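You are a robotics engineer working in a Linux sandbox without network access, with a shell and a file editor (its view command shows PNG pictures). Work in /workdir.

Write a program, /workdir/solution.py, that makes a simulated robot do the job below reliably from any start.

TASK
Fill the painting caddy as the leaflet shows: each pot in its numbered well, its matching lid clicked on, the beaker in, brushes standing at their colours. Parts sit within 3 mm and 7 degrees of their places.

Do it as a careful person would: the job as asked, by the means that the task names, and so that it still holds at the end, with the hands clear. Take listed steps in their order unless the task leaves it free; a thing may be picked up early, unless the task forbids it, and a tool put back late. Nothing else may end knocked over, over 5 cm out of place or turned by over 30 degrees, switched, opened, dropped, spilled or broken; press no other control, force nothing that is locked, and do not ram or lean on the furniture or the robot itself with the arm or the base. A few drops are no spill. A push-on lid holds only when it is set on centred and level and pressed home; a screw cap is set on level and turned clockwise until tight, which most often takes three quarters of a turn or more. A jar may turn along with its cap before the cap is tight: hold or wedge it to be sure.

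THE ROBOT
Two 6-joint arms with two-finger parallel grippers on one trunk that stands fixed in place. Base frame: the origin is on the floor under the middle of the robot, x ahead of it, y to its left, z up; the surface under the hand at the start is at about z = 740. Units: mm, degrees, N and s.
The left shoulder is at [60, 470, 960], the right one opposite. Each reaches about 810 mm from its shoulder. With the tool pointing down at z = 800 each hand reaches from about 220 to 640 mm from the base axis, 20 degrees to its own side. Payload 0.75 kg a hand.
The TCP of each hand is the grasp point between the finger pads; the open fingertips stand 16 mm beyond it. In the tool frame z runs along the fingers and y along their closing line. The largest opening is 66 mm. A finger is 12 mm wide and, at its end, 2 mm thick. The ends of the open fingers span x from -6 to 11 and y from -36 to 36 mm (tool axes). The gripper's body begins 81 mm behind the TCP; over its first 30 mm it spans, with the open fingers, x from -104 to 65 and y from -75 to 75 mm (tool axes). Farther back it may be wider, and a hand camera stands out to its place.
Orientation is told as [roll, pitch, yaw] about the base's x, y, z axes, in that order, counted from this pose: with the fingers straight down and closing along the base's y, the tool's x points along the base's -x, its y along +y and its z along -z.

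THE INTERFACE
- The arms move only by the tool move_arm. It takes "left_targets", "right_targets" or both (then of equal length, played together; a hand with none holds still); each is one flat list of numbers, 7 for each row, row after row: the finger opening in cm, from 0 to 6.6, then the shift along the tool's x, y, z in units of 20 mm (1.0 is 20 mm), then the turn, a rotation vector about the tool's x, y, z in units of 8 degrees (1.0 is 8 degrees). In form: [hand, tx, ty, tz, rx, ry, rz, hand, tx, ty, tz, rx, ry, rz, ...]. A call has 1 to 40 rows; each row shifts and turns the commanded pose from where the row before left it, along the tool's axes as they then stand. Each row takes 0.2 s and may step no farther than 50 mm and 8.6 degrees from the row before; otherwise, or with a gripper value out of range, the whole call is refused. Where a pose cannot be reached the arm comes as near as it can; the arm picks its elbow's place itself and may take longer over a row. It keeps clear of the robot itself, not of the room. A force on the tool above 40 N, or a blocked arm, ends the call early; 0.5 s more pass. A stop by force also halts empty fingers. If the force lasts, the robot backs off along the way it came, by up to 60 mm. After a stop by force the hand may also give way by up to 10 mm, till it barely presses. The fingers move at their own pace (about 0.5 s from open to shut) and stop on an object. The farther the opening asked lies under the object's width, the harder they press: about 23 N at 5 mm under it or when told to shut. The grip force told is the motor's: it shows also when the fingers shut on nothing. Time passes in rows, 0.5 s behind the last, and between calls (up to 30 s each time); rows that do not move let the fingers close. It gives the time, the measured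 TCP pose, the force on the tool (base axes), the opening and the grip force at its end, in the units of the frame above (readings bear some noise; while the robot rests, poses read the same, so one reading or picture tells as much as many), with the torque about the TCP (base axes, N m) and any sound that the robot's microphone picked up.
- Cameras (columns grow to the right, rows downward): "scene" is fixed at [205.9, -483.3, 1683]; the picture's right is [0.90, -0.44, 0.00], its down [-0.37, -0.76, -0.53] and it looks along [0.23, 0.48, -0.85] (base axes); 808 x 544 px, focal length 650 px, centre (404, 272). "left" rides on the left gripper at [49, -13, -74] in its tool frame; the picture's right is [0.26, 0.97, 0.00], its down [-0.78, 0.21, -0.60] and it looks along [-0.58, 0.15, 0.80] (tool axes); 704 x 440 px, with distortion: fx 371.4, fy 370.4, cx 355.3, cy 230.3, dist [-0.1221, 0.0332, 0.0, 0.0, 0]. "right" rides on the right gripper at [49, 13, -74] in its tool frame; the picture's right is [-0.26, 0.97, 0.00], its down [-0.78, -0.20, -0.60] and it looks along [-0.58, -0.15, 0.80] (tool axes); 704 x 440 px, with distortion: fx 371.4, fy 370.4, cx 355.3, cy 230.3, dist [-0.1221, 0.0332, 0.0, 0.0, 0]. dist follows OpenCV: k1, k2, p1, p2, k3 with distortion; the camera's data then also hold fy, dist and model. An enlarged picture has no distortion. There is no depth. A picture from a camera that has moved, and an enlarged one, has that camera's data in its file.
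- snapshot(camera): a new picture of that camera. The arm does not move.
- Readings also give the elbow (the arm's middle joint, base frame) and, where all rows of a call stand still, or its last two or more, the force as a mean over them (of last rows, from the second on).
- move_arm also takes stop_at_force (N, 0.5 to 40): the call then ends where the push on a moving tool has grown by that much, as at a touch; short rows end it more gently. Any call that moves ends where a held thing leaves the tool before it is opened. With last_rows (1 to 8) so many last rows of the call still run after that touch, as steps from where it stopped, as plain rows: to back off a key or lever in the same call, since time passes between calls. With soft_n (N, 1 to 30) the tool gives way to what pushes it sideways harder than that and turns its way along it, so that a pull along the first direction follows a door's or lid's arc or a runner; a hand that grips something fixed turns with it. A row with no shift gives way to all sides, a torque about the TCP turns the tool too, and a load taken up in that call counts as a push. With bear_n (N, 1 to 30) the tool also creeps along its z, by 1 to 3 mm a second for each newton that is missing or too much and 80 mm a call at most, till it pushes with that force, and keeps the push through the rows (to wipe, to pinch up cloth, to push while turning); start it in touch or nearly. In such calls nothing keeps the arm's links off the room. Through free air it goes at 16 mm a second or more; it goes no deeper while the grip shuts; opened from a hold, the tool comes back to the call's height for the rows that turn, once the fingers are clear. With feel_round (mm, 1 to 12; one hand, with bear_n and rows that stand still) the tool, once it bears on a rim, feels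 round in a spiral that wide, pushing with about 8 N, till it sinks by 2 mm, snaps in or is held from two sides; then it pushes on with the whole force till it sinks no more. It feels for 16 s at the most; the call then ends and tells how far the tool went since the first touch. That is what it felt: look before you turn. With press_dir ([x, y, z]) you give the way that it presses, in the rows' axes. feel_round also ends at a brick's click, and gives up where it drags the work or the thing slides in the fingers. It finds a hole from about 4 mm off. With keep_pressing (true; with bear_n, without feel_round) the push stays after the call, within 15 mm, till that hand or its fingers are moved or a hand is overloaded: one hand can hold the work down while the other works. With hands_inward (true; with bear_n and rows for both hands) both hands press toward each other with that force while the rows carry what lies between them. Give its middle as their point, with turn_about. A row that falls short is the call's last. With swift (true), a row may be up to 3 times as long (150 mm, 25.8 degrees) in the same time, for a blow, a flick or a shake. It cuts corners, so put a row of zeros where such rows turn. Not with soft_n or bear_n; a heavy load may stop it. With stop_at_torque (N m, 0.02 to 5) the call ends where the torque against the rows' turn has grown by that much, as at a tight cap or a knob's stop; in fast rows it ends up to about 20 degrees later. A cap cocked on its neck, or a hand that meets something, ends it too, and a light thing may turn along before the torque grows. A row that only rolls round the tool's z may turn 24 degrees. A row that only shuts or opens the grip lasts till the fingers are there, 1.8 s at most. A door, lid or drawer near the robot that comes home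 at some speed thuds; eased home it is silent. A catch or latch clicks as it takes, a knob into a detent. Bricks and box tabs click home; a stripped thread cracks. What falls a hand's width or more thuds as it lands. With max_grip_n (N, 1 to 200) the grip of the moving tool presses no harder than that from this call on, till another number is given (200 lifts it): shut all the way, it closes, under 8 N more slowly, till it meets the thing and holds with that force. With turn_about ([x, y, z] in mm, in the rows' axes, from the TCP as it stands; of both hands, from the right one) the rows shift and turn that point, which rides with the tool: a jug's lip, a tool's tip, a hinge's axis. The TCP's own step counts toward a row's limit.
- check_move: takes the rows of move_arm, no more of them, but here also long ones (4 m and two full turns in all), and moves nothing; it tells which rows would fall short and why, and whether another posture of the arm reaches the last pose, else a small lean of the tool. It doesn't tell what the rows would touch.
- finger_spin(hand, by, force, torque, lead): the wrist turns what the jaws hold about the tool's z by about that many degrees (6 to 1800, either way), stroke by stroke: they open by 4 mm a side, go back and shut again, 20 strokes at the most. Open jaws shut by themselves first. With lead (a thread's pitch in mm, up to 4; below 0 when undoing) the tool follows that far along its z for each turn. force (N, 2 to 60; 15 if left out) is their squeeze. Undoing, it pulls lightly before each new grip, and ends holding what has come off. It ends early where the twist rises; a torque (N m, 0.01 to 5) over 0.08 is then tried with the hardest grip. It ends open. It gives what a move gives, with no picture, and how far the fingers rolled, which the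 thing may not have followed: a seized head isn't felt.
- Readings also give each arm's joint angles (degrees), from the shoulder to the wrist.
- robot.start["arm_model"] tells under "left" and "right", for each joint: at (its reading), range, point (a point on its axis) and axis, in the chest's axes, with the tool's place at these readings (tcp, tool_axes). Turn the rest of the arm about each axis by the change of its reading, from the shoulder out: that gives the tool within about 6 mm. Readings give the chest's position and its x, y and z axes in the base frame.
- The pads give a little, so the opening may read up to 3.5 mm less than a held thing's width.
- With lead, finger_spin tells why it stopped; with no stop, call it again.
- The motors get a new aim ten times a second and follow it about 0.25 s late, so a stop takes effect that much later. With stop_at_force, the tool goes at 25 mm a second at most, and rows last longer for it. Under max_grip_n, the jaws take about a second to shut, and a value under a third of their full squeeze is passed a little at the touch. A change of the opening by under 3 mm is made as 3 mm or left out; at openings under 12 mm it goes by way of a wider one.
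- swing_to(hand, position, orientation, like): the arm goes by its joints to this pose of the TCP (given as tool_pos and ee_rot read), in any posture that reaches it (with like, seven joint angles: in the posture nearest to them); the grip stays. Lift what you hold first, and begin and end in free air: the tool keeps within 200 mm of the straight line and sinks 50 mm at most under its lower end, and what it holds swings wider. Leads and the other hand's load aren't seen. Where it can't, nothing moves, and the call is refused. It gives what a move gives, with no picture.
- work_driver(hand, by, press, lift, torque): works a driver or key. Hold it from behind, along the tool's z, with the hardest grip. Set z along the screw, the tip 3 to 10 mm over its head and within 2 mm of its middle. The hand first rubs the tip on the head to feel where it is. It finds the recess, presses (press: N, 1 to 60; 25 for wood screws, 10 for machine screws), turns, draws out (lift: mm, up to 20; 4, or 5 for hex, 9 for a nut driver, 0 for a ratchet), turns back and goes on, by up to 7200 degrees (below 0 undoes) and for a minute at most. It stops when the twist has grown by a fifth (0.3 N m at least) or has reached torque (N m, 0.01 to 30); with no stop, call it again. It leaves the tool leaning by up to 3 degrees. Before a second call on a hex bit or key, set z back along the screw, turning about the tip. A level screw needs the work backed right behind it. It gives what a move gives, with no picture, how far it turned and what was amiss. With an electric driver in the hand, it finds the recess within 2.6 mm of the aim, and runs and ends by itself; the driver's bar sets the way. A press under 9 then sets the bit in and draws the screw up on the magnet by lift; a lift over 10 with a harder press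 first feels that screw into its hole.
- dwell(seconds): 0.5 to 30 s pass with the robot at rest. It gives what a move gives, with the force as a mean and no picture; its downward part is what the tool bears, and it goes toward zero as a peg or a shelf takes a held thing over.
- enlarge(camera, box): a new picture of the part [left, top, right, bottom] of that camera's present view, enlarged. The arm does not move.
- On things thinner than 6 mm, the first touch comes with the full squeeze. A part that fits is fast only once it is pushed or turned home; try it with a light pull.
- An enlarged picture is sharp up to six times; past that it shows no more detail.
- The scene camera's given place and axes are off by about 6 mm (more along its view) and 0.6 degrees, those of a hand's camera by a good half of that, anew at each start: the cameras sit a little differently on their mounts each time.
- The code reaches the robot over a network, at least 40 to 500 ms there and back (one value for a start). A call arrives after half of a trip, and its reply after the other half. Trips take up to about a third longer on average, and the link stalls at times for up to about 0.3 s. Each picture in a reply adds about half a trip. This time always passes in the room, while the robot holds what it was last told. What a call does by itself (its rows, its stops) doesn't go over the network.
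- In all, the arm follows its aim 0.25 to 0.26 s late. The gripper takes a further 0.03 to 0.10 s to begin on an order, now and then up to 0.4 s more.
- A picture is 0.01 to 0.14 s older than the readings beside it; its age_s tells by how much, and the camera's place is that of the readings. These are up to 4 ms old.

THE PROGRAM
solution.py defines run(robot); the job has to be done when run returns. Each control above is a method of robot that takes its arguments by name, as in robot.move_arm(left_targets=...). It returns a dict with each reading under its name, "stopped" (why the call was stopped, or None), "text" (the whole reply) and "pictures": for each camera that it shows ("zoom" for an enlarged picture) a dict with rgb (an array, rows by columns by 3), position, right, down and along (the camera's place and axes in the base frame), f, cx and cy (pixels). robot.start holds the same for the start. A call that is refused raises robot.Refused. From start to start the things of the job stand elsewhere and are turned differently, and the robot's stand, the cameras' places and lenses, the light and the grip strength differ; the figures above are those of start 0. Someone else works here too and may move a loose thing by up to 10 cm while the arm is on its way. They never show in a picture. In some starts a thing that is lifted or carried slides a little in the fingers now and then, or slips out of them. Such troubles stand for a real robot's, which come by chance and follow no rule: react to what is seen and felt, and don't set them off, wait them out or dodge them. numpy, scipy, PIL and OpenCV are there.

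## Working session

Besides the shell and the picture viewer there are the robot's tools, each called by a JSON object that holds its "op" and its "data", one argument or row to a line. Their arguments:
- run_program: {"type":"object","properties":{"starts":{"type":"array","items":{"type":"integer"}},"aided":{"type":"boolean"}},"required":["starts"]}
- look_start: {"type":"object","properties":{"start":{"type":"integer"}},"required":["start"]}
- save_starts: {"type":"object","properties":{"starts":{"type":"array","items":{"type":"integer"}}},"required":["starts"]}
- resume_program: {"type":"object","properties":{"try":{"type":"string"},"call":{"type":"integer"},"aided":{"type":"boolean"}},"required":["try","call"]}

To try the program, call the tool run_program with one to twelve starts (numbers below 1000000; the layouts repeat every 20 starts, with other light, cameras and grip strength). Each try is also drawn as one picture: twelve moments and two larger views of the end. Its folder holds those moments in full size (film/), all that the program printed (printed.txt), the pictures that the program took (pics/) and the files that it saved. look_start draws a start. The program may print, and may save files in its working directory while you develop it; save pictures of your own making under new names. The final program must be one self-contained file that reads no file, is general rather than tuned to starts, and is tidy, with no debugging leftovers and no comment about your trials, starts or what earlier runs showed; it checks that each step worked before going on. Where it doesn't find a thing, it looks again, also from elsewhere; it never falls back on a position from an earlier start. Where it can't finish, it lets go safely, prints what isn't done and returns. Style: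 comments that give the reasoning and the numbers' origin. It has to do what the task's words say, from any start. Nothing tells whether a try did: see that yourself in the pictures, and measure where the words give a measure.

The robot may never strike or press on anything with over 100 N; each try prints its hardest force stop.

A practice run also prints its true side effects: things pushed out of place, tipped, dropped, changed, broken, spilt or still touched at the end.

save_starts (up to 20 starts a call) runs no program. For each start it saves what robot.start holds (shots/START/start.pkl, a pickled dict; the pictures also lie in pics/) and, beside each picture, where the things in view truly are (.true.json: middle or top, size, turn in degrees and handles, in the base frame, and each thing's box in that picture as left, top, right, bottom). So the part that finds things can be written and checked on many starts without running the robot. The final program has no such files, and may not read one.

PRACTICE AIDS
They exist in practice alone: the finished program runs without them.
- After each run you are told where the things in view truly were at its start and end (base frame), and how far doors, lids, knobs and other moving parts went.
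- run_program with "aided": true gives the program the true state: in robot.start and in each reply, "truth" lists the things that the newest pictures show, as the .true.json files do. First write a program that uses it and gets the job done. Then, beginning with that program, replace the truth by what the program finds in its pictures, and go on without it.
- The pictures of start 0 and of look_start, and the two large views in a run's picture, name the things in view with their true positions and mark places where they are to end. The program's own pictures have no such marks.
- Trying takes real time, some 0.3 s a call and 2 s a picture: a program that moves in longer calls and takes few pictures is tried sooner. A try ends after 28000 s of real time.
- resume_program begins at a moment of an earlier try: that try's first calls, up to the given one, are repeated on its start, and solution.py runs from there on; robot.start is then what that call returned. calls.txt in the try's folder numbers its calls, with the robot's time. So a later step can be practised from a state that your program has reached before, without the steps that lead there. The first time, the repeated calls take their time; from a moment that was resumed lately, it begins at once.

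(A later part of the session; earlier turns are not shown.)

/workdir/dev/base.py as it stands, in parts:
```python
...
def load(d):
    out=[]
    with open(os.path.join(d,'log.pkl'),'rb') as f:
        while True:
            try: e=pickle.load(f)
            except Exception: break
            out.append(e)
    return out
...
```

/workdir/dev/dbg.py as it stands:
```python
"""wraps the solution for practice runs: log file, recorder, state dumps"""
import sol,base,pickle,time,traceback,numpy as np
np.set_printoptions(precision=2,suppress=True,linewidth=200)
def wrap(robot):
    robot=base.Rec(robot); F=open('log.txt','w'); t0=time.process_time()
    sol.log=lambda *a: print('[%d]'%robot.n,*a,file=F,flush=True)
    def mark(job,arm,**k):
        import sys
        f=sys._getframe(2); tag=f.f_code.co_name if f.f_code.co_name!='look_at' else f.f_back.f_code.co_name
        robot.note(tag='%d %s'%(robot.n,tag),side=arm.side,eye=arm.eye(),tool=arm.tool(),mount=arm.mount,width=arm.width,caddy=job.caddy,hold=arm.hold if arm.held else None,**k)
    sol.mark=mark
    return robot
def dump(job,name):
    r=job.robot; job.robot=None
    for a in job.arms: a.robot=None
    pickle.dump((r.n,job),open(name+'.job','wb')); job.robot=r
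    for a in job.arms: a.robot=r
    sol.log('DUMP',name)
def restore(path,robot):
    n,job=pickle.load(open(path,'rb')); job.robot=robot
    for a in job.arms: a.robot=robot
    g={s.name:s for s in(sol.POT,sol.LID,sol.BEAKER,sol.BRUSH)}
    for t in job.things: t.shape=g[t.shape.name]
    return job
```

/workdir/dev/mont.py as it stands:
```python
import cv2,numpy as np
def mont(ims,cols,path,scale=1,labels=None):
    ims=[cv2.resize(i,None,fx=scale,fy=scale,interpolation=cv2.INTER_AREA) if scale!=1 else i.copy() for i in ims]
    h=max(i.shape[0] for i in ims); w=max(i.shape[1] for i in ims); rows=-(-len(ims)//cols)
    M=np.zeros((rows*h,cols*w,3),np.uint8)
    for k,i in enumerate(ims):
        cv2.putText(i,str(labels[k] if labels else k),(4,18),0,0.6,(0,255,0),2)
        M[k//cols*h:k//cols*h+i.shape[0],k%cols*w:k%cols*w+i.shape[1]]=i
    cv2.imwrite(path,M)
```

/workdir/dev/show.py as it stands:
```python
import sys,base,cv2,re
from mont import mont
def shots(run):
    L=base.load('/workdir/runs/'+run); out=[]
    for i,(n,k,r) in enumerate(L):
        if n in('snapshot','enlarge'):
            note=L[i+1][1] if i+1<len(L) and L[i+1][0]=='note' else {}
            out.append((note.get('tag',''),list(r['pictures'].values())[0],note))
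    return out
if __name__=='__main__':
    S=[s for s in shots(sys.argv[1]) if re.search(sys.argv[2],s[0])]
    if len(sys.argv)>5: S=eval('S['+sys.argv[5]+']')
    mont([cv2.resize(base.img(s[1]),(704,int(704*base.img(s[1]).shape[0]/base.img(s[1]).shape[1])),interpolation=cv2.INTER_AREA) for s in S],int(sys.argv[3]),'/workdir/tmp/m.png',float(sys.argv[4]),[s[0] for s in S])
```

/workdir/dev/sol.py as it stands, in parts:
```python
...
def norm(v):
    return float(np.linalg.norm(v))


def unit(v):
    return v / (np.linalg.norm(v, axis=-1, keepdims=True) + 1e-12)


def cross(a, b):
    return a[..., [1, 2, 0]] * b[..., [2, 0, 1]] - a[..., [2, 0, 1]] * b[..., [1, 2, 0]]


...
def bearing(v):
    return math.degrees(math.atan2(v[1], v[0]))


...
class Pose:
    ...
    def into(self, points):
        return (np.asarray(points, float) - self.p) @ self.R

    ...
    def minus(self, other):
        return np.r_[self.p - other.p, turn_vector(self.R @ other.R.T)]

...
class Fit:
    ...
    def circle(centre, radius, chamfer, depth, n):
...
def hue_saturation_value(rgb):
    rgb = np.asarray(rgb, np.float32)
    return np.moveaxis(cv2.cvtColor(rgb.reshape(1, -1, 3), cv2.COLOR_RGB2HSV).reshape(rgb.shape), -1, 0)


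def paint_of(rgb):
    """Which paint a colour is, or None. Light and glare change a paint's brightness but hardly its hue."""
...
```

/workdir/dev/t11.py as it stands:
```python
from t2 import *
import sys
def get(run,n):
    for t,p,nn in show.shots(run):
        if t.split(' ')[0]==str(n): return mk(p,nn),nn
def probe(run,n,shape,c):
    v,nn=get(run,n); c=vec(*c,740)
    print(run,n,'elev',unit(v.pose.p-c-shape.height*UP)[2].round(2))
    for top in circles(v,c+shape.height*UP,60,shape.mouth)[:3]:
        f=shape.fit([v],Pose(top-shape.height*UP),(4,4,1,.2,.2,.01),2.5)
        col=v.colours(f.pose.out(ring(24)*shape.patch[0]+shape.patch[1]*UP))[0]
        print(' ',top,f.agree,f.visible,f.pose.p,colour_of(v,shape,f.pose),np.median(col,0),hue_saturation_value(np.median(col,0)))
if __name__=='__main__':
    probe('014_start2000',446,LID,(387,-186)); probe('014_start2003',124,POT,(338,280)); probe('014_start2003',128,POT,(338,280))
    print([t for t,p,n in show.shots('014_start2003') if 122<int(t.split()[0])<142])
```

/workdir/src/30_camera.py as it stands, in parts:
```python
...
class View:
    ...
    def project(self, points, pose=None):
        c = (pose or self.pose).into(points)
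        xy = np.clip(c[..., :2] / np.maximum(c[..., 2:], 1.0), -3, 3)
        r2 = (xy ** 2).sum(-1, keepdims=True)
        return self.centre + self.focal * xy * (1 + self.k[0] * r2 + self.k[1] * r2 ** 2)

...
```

View /workdir/tmp/m.png

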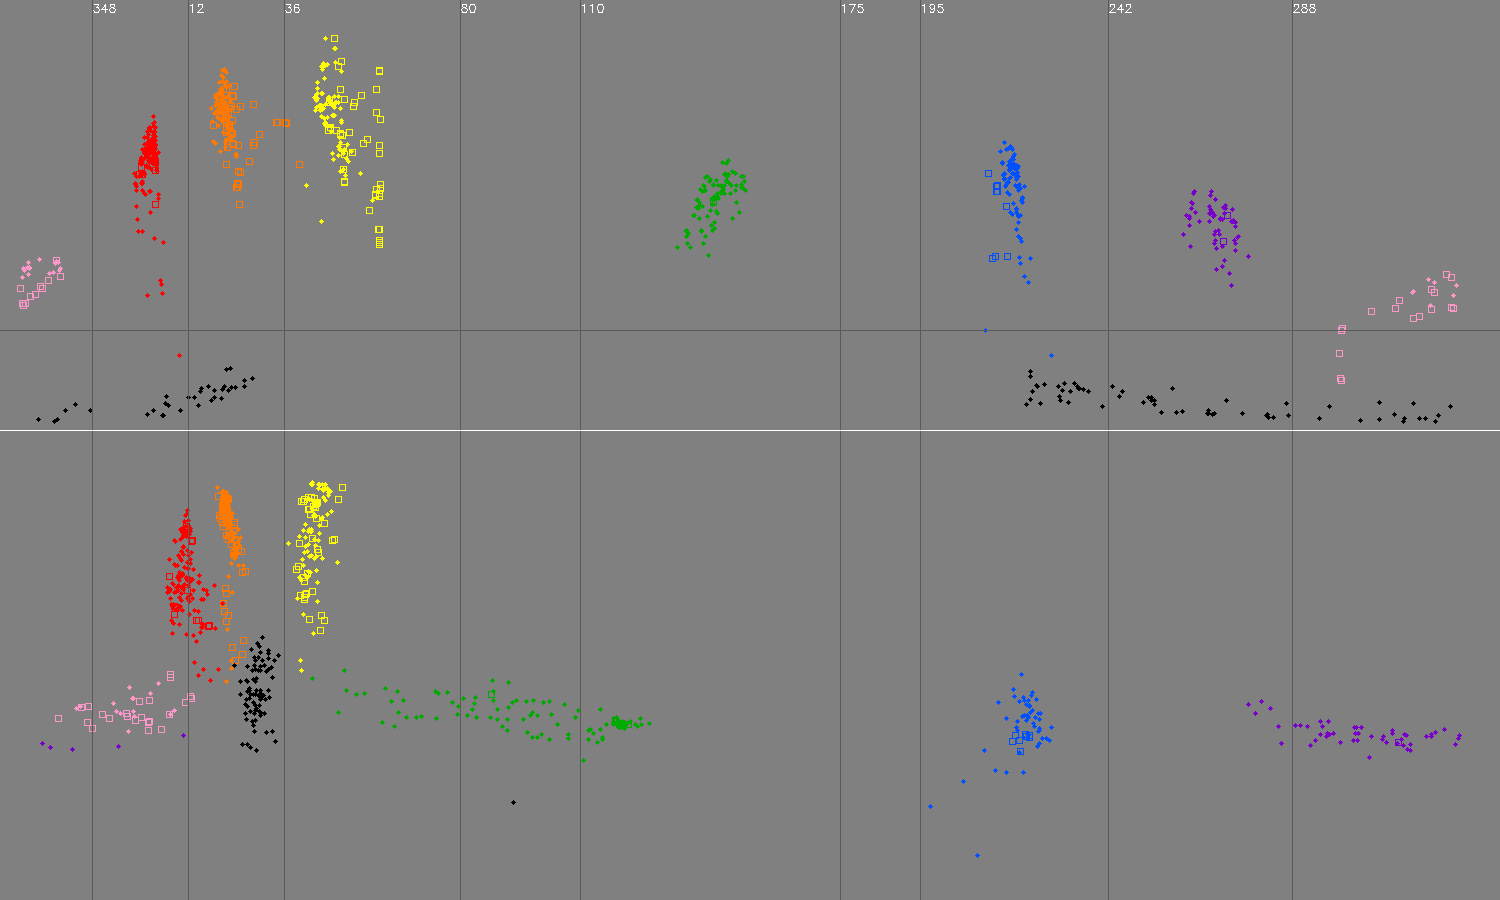

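```bash
cd /workdir/dev; python3 - <<'E'
from sol import *
import pickle
D=pickle.load(open('../tmp/col6.pkl','rb'))
for col,sh,run,t,top,w in D:
    h,s,v=hue_saturation_value(top)
    if (s<0.3 and col!='black') or (col=='black' and v>140): print(col,sh,run[-4:],t,top.round(),round(float(h)),round(float(s),2),paint_of(top))
E
for s in 2001 2005; do echo == $s; sed -n '/===== .* brush/,$p' ../runs/016_start$s/log.txt | grep -v caddy_in | cut -c1-170; done
```

```text
pink pot rt22 survey [254. 205. 254.] 300 0.19 pink
pink pot 2002 113 hover [255. 183. 233.] 318 0.28 pink
pink pot 2003 41 survey [255. 223. 254.] 300 0.12 pink
blue pot 2001 160 hover [145. 152. 178.] 228 0.19 None
pink pot 2002 78 hover [255. 182. 231.] 320 0.28 pink
pink pot 2003 41 survey [255. 222. 255.] 300 0.13 pink
red pot 2003 67 reach_to [242. 205. 197.] 10 0.19 pink
blue pot 2003 67 reach_to [185. 214. 246.] 211 0.25 pink
pink pot 2005 32 survey [255. 192. 254.] 300 0.25 pink
pink pot 2005 38 survey [255. 179. 245.] 308 0.3 pink
pink pot 2005 143 hover [255. 190. 254.] 301 0.25 pink
== 2001
[629] ===== teal brush
[632]   seen teal brush [ 586.25 -278.4   759.35] 99 112 188 [ 4.4  -1.65  1.8 ]
[634]   hover 49 65 [-2.24  2.91 -0.35  0.1   0.16 -0.29]
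[634] fetch teal brush False [16.2  66.91 33.36 -7.69 73.08 49.3 ] [ 20.    28.54 114.34   0.    27.12  -0.  ]
[636]   close 52 70 [ 0.35 -0.23 -0.42  0.04  0.06  0.02]
[641]   shut [-0.64  0.36  0.22] 11.2
[644]   hold 47 56 -3 0 [4.34 1.07 2.13 0.97 3.45 0.  ] 11.2
[646]   pushed 1 [-0.01  1.02  0.27] [-0.5  1.4  5.6] 11.2 False
[654]   shut [ 0.51  1.43 -0.91] 11.4
[657]   hold 53 60 0 0 [ 0.48  0.94 -1.05  1.07 -0.72 -0.  ] 11.4
[665] caddy 216 217 [-0.86 -0.05  0.95  0.21 -0.01  0.03]
[668]   hold 55 60 0 0 [ 1.29  0.11 -0.39  0.25 -1.08  0.  ] 11.4
[676] caddy 215 215 [ 0.35  0.13  0.47  0.17 -0.01  0.1 ]
[679]   hold 54 60 0 0 [ 0.46  0.05 -0.06  0.2  -0.53 -0.  ] 11.4
[684]   brush 127 147 [-5.58 -2.73 -0.07 -1.14  2.22 -0.  ]
[693]   ready [-2.39 -0.14 -1.77]
[694]   pushed 1 [4.35 0.74 5.62] [3.2 2.9 6.9] 11.4 False
[698]   hold 54 60 0 0 [ 0.06 -0.47 -0.12 -0.27 -0.06  0.  ] 11.4
[703]   brush 105 141 [-5.76 -4.09 -0.87 -2.21  0.92  0.01]
[706]   ready [-0.24  0.17  0.07]
[707]   pushed 1 [-0.45 -0.96 -4.33] [-2.3 -3.3  2.2] 11.4 False
[708]   pushed 3 [-0.37 -0.52  0.04] [-3.4 -2.6  8.4] 11.4 False
[714]   check teal brush 72 79 [ 1.26 -0.28 -1.27  0.68  1.21 -0.  ] teal
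[714] DUMP teal_brush
[714] ===== white brush
[717]   seen white brush [ 563.33 -315.6   758.14] 99 112 190 [-0.03  0.18  2.45]
[719]   hover 50 70 [ 1.11 -0.13  0.39 -0.08 -0.13 -0.01]
[719] fetch white brush False [10.39 65.97 35.05  0.   78.98 41.42] [ 20.    32.73 105.15   0.    42.12  -0.  ]
[721]   close 48 68 [-0.7   0.06 -0.07  0.01  0.02  0.  ]
[725]   shut [ 0.17  0.31 -0.74] 11.4
[728]   hold 48 56 3 8 [ 0.72  0.72  9.42 -3.89  3.02 -0.19] 11.4
[730]   pushed 1 [-0.3   0.08  0.89] [0.7 0.7 6.7] 11.4 False
[736]   shut [ 0.6   0.5  -0.83] 11.4
[739]   hold 50 60 0 0 [ 0.28 -0.14 -0.7   0.44 -0.79  0.  ] 11.4
[744]   brush 142 154 [-2.75 -1.73 -2.6  -0.18  1.02  0.  ]
[745]   ready [ 0.29  0.17 -0.59]
[746]   pushed 1 [-0.66 -0.54 -3.05] [-1.9 -3.4  3.5] 11.4 False
[747]   pushed 3 [-0.8  -1.48 -1.95] [-0.1  0.4  6.5] 11.4 False
[755]   check white brush 72 79 [ 0.16 -0.13 -0.56 -0.08  0.29  0.  ] None
[755] DUMP white_brush
[755] ===== orange brush
[758]   seen orange brush [ 609.55 -239.32  756.46] 105 112 189 [-0.71  2.01 -0.31]
[760]   hover 60 74 [-1.3   0.68  1.39 -0.24 -0.39  0.05]
[760] fetch orange brush False [ 25.38  63.8   46.36 -35.92  54.54  73.77] [ 20.    25.8  133.45   0.   -14.25  -0.  ]
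[762]   close 61 76 [ 0.55 -0.16  0.46 -0.04 -0.07 -0.01]
[765]   shut [ 0.05 -0.85 -0.42] 11.4
[768]   hold 49 59 0 0 [ 0.17 -0.34 -1.79 -0.49 -0.8  -0.  ] 11.4
[770]   pushed 1 [0.26 0.3  0.16] [-6.5 -3.2  7.1] 11.4 False
[778]   shut [-1.38  0.74 -0.66] 11.4
[781]   hold 52 60 0 0 [ 0.94  0.18 -0.18  0.85 -1.48  0.  ] 11.4
[786]   brush 146 151 [-2.76 -4.04 -3.33 -1.06  1.07 -0.01]
[795]   ready [ 0.7  -1.34 -1.7 ]
[796]   pushed 1 [ 0.14 -1.83 -1.52] [2.2 0.1 3. ] 11.4 False
[797]   pushed 3 [-0.68 -2.53 -2.79] [-0.5 -0.3  5.4] 11.4 False
[803]   check orange brush 70 79 [ 1.31 -0.33 -1.09  1.29  1.88 -0.  ] orange
[803] DUMP orange_brush
[804] DONE cpu 31.50750912
== 2005
[590] ===== teal brush
[593]   seen teal brush [ 569.19 -276.13  758.6 ] 99 112 187 [-0.41  0.36  2.91]
[595]   hover 54 72 [-2.1   2.48 -0.34  0.09  0.18 -0.23]
[595] fetch teal brush False [15.84 66.92 33.21 -3.53 76.26 44.1 ] [ 20.    30.47 109.83   0.    34.7    0.  ]
[597]   close 52 72 [-0.06 -0.02 -0.25  0.02  0.04 -0.09]
[603]   shut [-1.39  0.39 -2.16] 11.6
[606]   hold 46 46 0 0 [ 2.16  0.27 -0.32 -0.75  1.28  0.  ] 11.6
[608]   pushed 1 [-1.23 -0.45 -0.6 ] [-6.5 -2.3  5.7] 11.4 False
[614]   shut [ 0.38 -0.38 -0.  ] 11.4
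[617]   hold 42 51 3 0 [ 1.15 -0.64 -1.61 -0.86  0.12 -0.  ] 11.4
[622]   brush 119 139 [-2.99 -3.82 -0.5  -0.08  0.81  0.  ]
[624]   ready [0.03 0.01 0.98]
[625]   pushed 1 [ 0.88 -0.87 -1.73] [ 0.5 -0.1  3.9] 11.4 False
[626]   pushed 3 [ 0.69 -0.86 -1.75] [-0.4 -0.5  6.3] 11.4 False
[632]   check teal brush 64 79 [ 1.77 -0.89 -2.46  0.7   0.91  0.  ] teal
[634]   check teal brush 67 79 [ 0.7  -1.66 -1.94  1.42  1.14  0.  ] teal
[634] DUMP teal_brush
[634] ===== white brush
[637]   seen white brush [ 551.39 -314.11  761.64] 105 112 192 [2.65 1.59 5.55]
[639]   hover 42 73 [-1.1  -0.87 -0.58  0.1   0.19  0.13]
[641]   seen white brush [ 548.02 -314.87  758.35] 97 112 197 [-3.37 -0.76 -3.29]
[643]   hover 60 73 [-0.12  0.82 -0.26  0.05  0.1   0.14]
[643] fetch white brush False [10.14 67.05 33.15  3.08 83.76 37.35] [ 20.    35.2  100.28   0.    49.52  -0.  ]
[645]   close 53 72 [ 0.9  -0.64 -0.06 -0.    0.   -0.02]
[651]   shut [-0.24 -0.55 -0.67] 11.4
[654]   hold 37 44 0 0 [ 0.12  0.21 -0.1   0.08 -0.5  -0.  ] 11.4
[656]   pushed 1 [-0.89  0.44  2.26] [-9.7 -1.9  9. ] 11.4 False
[662]   shut [ 0.14 -0.04 -0.29] 11.4
[665]   hold 41 51 3 -8 [ 8.23  4.89 -2.09  4.48 -7.2   0.16] 11.4
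[670]   brush 61 131 [-6.87 -5.42  3.61 -2.06  1.59 -0.  ]
[670] TROUBLE the white brush is not to be seen over its hole
[678]   hold 38 52 -3 -16 [-0.28  0.28 -0.7   2.34 -0.9  -0.  ] 11.4
[680]   pushed 1 [-1.26  0.42  5.81] [-15.3  -4.5  13.7] 11.2 False
[683] ===== white brush
[685]   seen white brush [ 359.18 -359.52  746.83] 93 99 196 [0.96 2.   0.33]
[687]   hover 69 76 [-1.56 -0.21 -0.07  0.   -0.01 -0.06]
[687] fetch white brush True [19.86 50.86 74.54  0.37 84.6   0.61] [40.39 45.77 79.35  0.   -5.12 -0.  ]
[689]   close 64 77 [ 0.55  0.27  0.12  0.01 -0.03  0.05]
[693]   shut [0.68 0.41 0.06] 11.4
[696]   hold 41 51 3 -8 [ 8.18  5.37 -0.25  4.29 -6.51  0.12] 11.4
[701]   brush 67 118 [-8.16 -4.22  3.39 -0.99  0.51 -0.  ]
[701] TROUBLE the white brush is not to be seen over its hole
[709]   hold 42 51 0 0 [-0.14  0.22  0.16  1.12 -0.85 -0.  ] 11.4
[711]   pushed 1 [0.43 1.28 4.78] [-14.7  -4.2  13.1] 11.4 False
[714] ===== white brush
[716]   seen white brush [ 366.08 -357.02  746.77] 92 99 196 [1.75 2.   0.27]
[718]   hover 69 75 [-1.99 -0.13 -0.14 -0.    0.01 -0.08]
[718] fetch white brush True [20.03 52.09 71.96  0.27 85.95  0.45] [40.39 45.74 79.39  0.   -5.13 -0.  ]
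[720]   close 63 77 [ 0.32 -0.34  0.24  0.01 -0.04  0.04]
[725]   shut [-0.43 -1.06 -0.09] 11.4
[728]   hold 42 50 0 0 [ 0.2  -0.65  0.26 -0.52  0.22  0.  ] 11.4
[733]   brush 137 148 [-0.69 -2.71 -1.2  -0.43 -0.27 -0.  ]
[741]   ready [ 0.01  0.17 -0.68]
[742]   pushed 1 [ 0.95 -0.39  2.5 ] [-3.8 -2.2  4.4] 11.4 False
[743]   pushed 3 [ 0.32 -1.47 -2.42] [-4.1 -5.   3.5] 11.4 False
[749]   check white brush 73 77 [-0.06 -0.45 -0.2  -0.48 -0.73  0.  ] white
[749] DUMP white_brush
[749] ===== orange brush
[754]   seen orange brush [ 586.61 -235.56  757.21] 106 112 302 
[756]   seen orange brush [ 589.   -236.34  755.4 ] 100 112 217 [ 2.38 -0.78 -1.81]
[758]   hover 57 74 [-1.31  0.3   1.3  -0.21 -0.41 -0.07]
[758] fetch orange brush False [ 22.46  65.59  38.26 -16.96  64.02  55.91] [ 20.    25.9  122.76   0.    11.33  -0.  ]
[760]   close 62 76 [ 0.93  0.28  1.1  -0.08 -0.15 -0.18]
[763]   shut [-0.35 -0.38 -0.02] 11.4
[766]   hold 39 46 0 0 [-0.07 -0.13 -0.34  0.29 -0.99 -0.  ] 11.4
[768]   pushed 1 [-1.29  0.7   0.18] [-7.3 -1.5  7.4] 11.4 False
[774]   shut [-0.02 -0.91 -0.16] 11.4
[777]   hold 43 50 0 0 [0.08 0.56 1.36 0.63 0.01 0.  ] 11.4
[782]   brush 118 148 [-2.72 -2.44  0.93  0.49  0.33  0.  ]
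[791]   ready [0.99 0.83 2.26]
[792]   pushed 1 [-1.15 -0.36 -1.38] [-4.7 -2.9  2.5] 11.4 False
[793]   pushed 3 [-0.47 -0.19 -0.24] [-2.6 -0.7  6.8] 11.4 False
[799]   check orange brush 62 79 [ 1.69 -0.53 -1.55  1.38  1.55  0.  ] orange
[799] DUMP orange_brush
[800] DONE cpu 36.214592206
```

```bash
cd /workdir/dev; cat sh2.py; cat t13.py; python3 sh2.py 3 0.75 016_start2005:665,696,728,668,699,731 2>&1 | tail -3; python3 -c "
import show
print([t for t,p,n in show.shots('016_start2005') if 650<int(t.split()[0])<750])"
```

```text
import sys,base,cv2,re,show
from mont import mont
S=[]; cache={}
for a in sys.argv[3:]:
    run,ns=a.split(':'); 
    if run not in cache: cache[run]=show.shots(run)
    for n in ns.split(','): S+=[(run[-4:]+' '+s[0],s[1]) for s in cache[run] if s[0].split(' ')[0]==n]
mont([cv2.resize(base.img(s[1]),(704,440),interpolation=cv2.INTER_AREA) for s in S],int(sys.argv[1]),'/workdir/tmp/m.png',float(sys.argv[2]),[s[0] for s in S])
from t11 import *
import dbg,sys
def replay(run,job,calls):
    J=dbg.restore(f'../runs/{run}/{job}.job',None)
    L=[e for e in base.load('../runs/'+run) if e[0]!='note']
    v0,n0=get(run,calls[0]); A=J.right
    f=BRUSH.fit([v0],n0['tool']*n0['hold'],(3,3,3,3,3,.01),2.5); hold=n0['tool'].inverse()*f.pose
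    A.read(L[calls[0]+1][2]); exp=A.tool()*hold; V=[]
    for c in calls[1:]:
        v,n=get(run,c); hand=A.tool().out(hand_points(A,A.width)); v.hide(hand[:48],margin=5); v.hide(hand[48:],margin=5)
        cad=J.caddy_in(v); v.pose=J.caddy*cad.inverse()*v.pose; V.append(v)
    return J,V,exp
def draw(v,poses,cov):
    im=cv2.resize(v.rgb[...,::-1].astype(np.uint8),None,fx=3,fy=3,interpolation=cv2.INTER_CUBIC); 
    hid=cv2.resize(v.hidden,None,fx=3,fy=3,interpolation=0)>0; im[hid]=im[hid]//2+np.uint8([0,0,60])
    for P,c in poses:
        for p in v.project(BRUSH.outline(cov)(P,v)[0]): cv2.circle(im,tuple(np.round(p*3+1).astype(int)),2,c,-1)
    c=(v.project(poses[0][0].out((0,0,70))[None])[0]*3).astype(int); im=cv2.copyMakeBorder(im,450,450,450,450,0)
    return im[c[1]:c[1]+900,c[0]+200:c[0]+700]
if __name__=='__main__':
    J,V,exp=replay('014_start2002','white_brush',(588,591,593)); cov=J.cylinders()
    for vs in(V,V[:1],V[1:]):
        F=[BRUSH.fit(vs,exp.shifted(vec(x,y,z)),(3,3,3,2,2,.01),2.5,cov) for x in(-5,0,5) for y in(-5,0,5) for z in(-4,0,4)]
        F.sort(key=lambda f:-f.agree)
        for f in F[:3]: print(len(vs),f.agree,f.visible,f.pose.minus(exp))
        if len(vs)==2: best=F[0]
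    cv2.imwrite('../tmp/m.png',np.hstack([draw(v,[(exp,(255,0,0)),(best.pose,(0,255,0))],cov) for v in V]))Traceback (most recent call last):
  File "<string>", line 3, in <module>
    print([t for t,p,n in show.shots('016_start2005') if 650<int(t.split()[0])<750])
                                                                 ~~~~~~~~~^^^
IndexError: list index out of range
```

View /workdir/tmp/m.png

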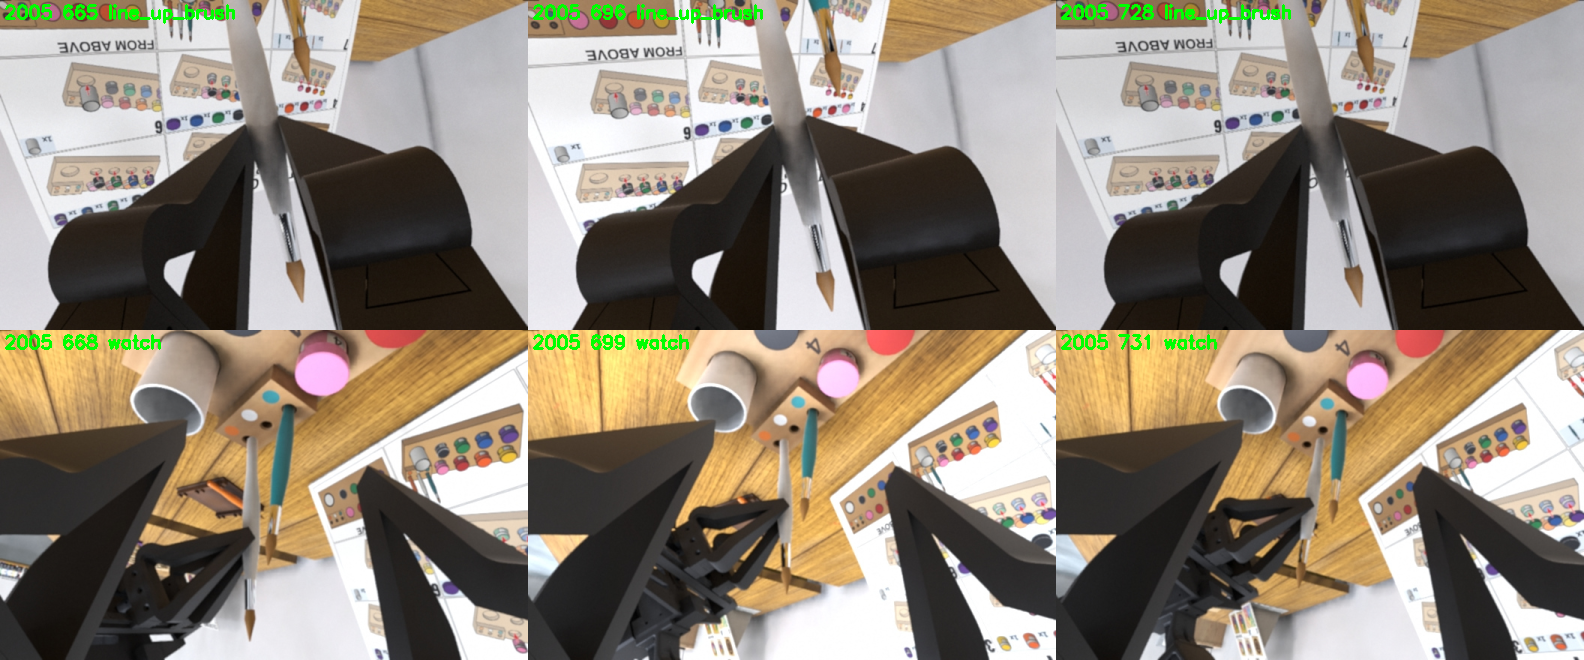

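```bash
cd /workdir/dev; cat > st3.py <<'E'
import re,sys,glob,numpy as np
for f in sorted(sum([glob.glob('../runs/%s*/log.txt'%a) for a in sys.argv[1:]],[])):
    for l in open(f):
        if '=====' in l: cur=' '.join(l.split()[2:4])
        if '  hold' in l:
            V=np.array(re.findall(r'\[([-\d\. e]+)\]',l)[1].split(),float); a=l.split()
            if np.linalg.norm(V[:3])>2.5 or np.linalg.norm(V[3:])>3 or int(a[2])<0.68*int(a[3]): print(f.split('/')[2],cur,l.strip())
E
python3 st3.py 014 015 016
cat > t14.py <<'E'
from t11 import *
import sys
ims=[]
for run,n in (('016_start2005',665),('016_start2005',617),('016_start2001',728),('016_start2001',781)):
    v,nn=get(run,n); P=nn['tool']*nn['hold']; f=BRUSH.fit([v],P,(3,3,3,3,3,.01),1.2); print(f.agree,f.visible,f.pose.minus(P))
    im=cv2.resize(v.rgb[...,::-1].astype(np.uint8),None,fx=2,fy=2,interpolation=cv2.INTER_CUBIC)
    hid=cv2.resize(v.hidden,None,fx=2,fy=2,interpolation=0)>0; im[hid]=im[hid]//2+np.uint8([0,0,60])
    eye=f.pose.into(v.pose.p); aside=unit(cross(UP,eye)); s=np.arange(0,161,2.)
    for sg in(1,-1):
        for p in v.project(f.pose.out(s[:,None]*UP+sg*np.interp(s,BRUSH.ALONG,BRUSH.RADII)[:,None]*aside)): cv2.circle(im,tuple(np.round(p*2+.5).astype(int)),1,(0,255,0),-1)
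    for z,r in((122,3.7),(142,3.2)):
        for p in v.project(f.pose.out(np.array([rz(bearing(eye)+a)[:,0]*r+z*UP for a in range(-45,46,15)]))): cv2.circle(im,tuple(np.round(p*2+.5).astype(int)),1,(255,0,0),-1)
    ims.append(im[:,540:920])
cv2.imwrite('../tmp/m.png',np.hstack(ims))
E
python3 t14.py
```

```text
014_start2002 white brush [554]   hold 35 48 -3 -16 [-0.79 -0.62  2.42 -0.26  0.23 -0.  ] 11.6
014_start2002 orange brush [607]   hold 16 47 -3 -16 [-0.17 -0.13  1.07  1.08 -0.22  0.  ] 11.6
014_start2002 orange brush [611]   hold 15 44 -3 -16 [ 0.25  0.26  0.17 -0.04 -0.72 -0.  ] 11.6
014_start2002 orange brush [615]   hold 18 41 -3 -16 [ 1.34  0.69 11.29 -0.64  6.27 -0.09] 11.6
014_start2002 orange brush [619]   hold 16 45 -3 -16 [-0.43  0.23  0.19 -0.02 -0.09  0.  ] 11.6
014_start2002 orange brush [623]   hold 16 44 -3 -16 [-1.24  0.32  0.23 -0.03 -0.33  0.  ] 11.6
016_start2000 white brush [697]   hold 34 42 3 8 [ 0.95  0.86  6.13 -4.87  3.17 -0.26] 11.5
016_start2000 orange brush [742]   hold 35 44 -3 -16 [ 4.53  2.49  9.39 -5.6   4.41 -0.27] 11.5
016_start2000 orange brush [753]   hold 48 53 3 0 [ 1.69  1.53 -3.76  0.52 -0.28 -0.  ] 11.5
016_start2001 yellow pot [85]   hold 67 87 -3 -16 [ 1.29 -0.25 -3.11 -0.22 -0.52  0.  ] 30.4
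016_start2001 green lid [555]   hold 46 53 0 0 [-0.81  0.54  0.24  4.88  8.04 -0.  ] 34.9
016_start2001 teal brush [644]   hold 47 56 -3 0 [4.34 1.07 2.13 0.97 3.45 0.  ] 11.2
016_start2001 white brush [728]   hold 48 56 3 8 [ 0.72  0.72  9.42 -3.89  3.02 -0.19] 11.4
016_start2002 red pot [107]   hold 55 86 -3 -16 [ 0.18 -0.09 -0.25 -0.19  0.01  0.  ] 30.4
016_start2004 teal brush [580]   hold 55 64 0 0 [ 1.12  1.51 -2.01  0.91 -0.39  0.  ] 11.4
016_start2004 white brush [608]   hold 39 48 3 0 [-1.23 -1.15 -2.12  0.25 -0.56 -0.  ] 11.4
016_start2004 orange brush [654]   hold 44 48 0 0 [1.62 1.13 2.08 0.1  2.05 0.  ] 11.4
016_start2005 orange pot [97]   hold 54 83 -3 -16 [ 0.   -0.01 -0.01  0.03  0.01 -0.  ] 30.4
016_start2005 white brush [665]   hold 41 51 3 -8 [ 8.23  4.89 -2.09  4.48 -7.2   0.16] 11.4
016_start2005 white brush [696]   hold 41 51 3 -8 [ 8.18  5.37 -0.25  4.29 -6.51  0.12] 11.4
36 51 [-0.43 -0.53 -0.49 -0.25  0.32 -0.  ]
40 50 [ 0.65 -1.11 -0.47 -1.12  0.26  0.  ]
43 55 [-1.12 -0.43  3.55 -0.01  0.34  0.  ]
53 60 [ 1.15  0.3  -0.29  0.98 -1.71 -0.  ]
```

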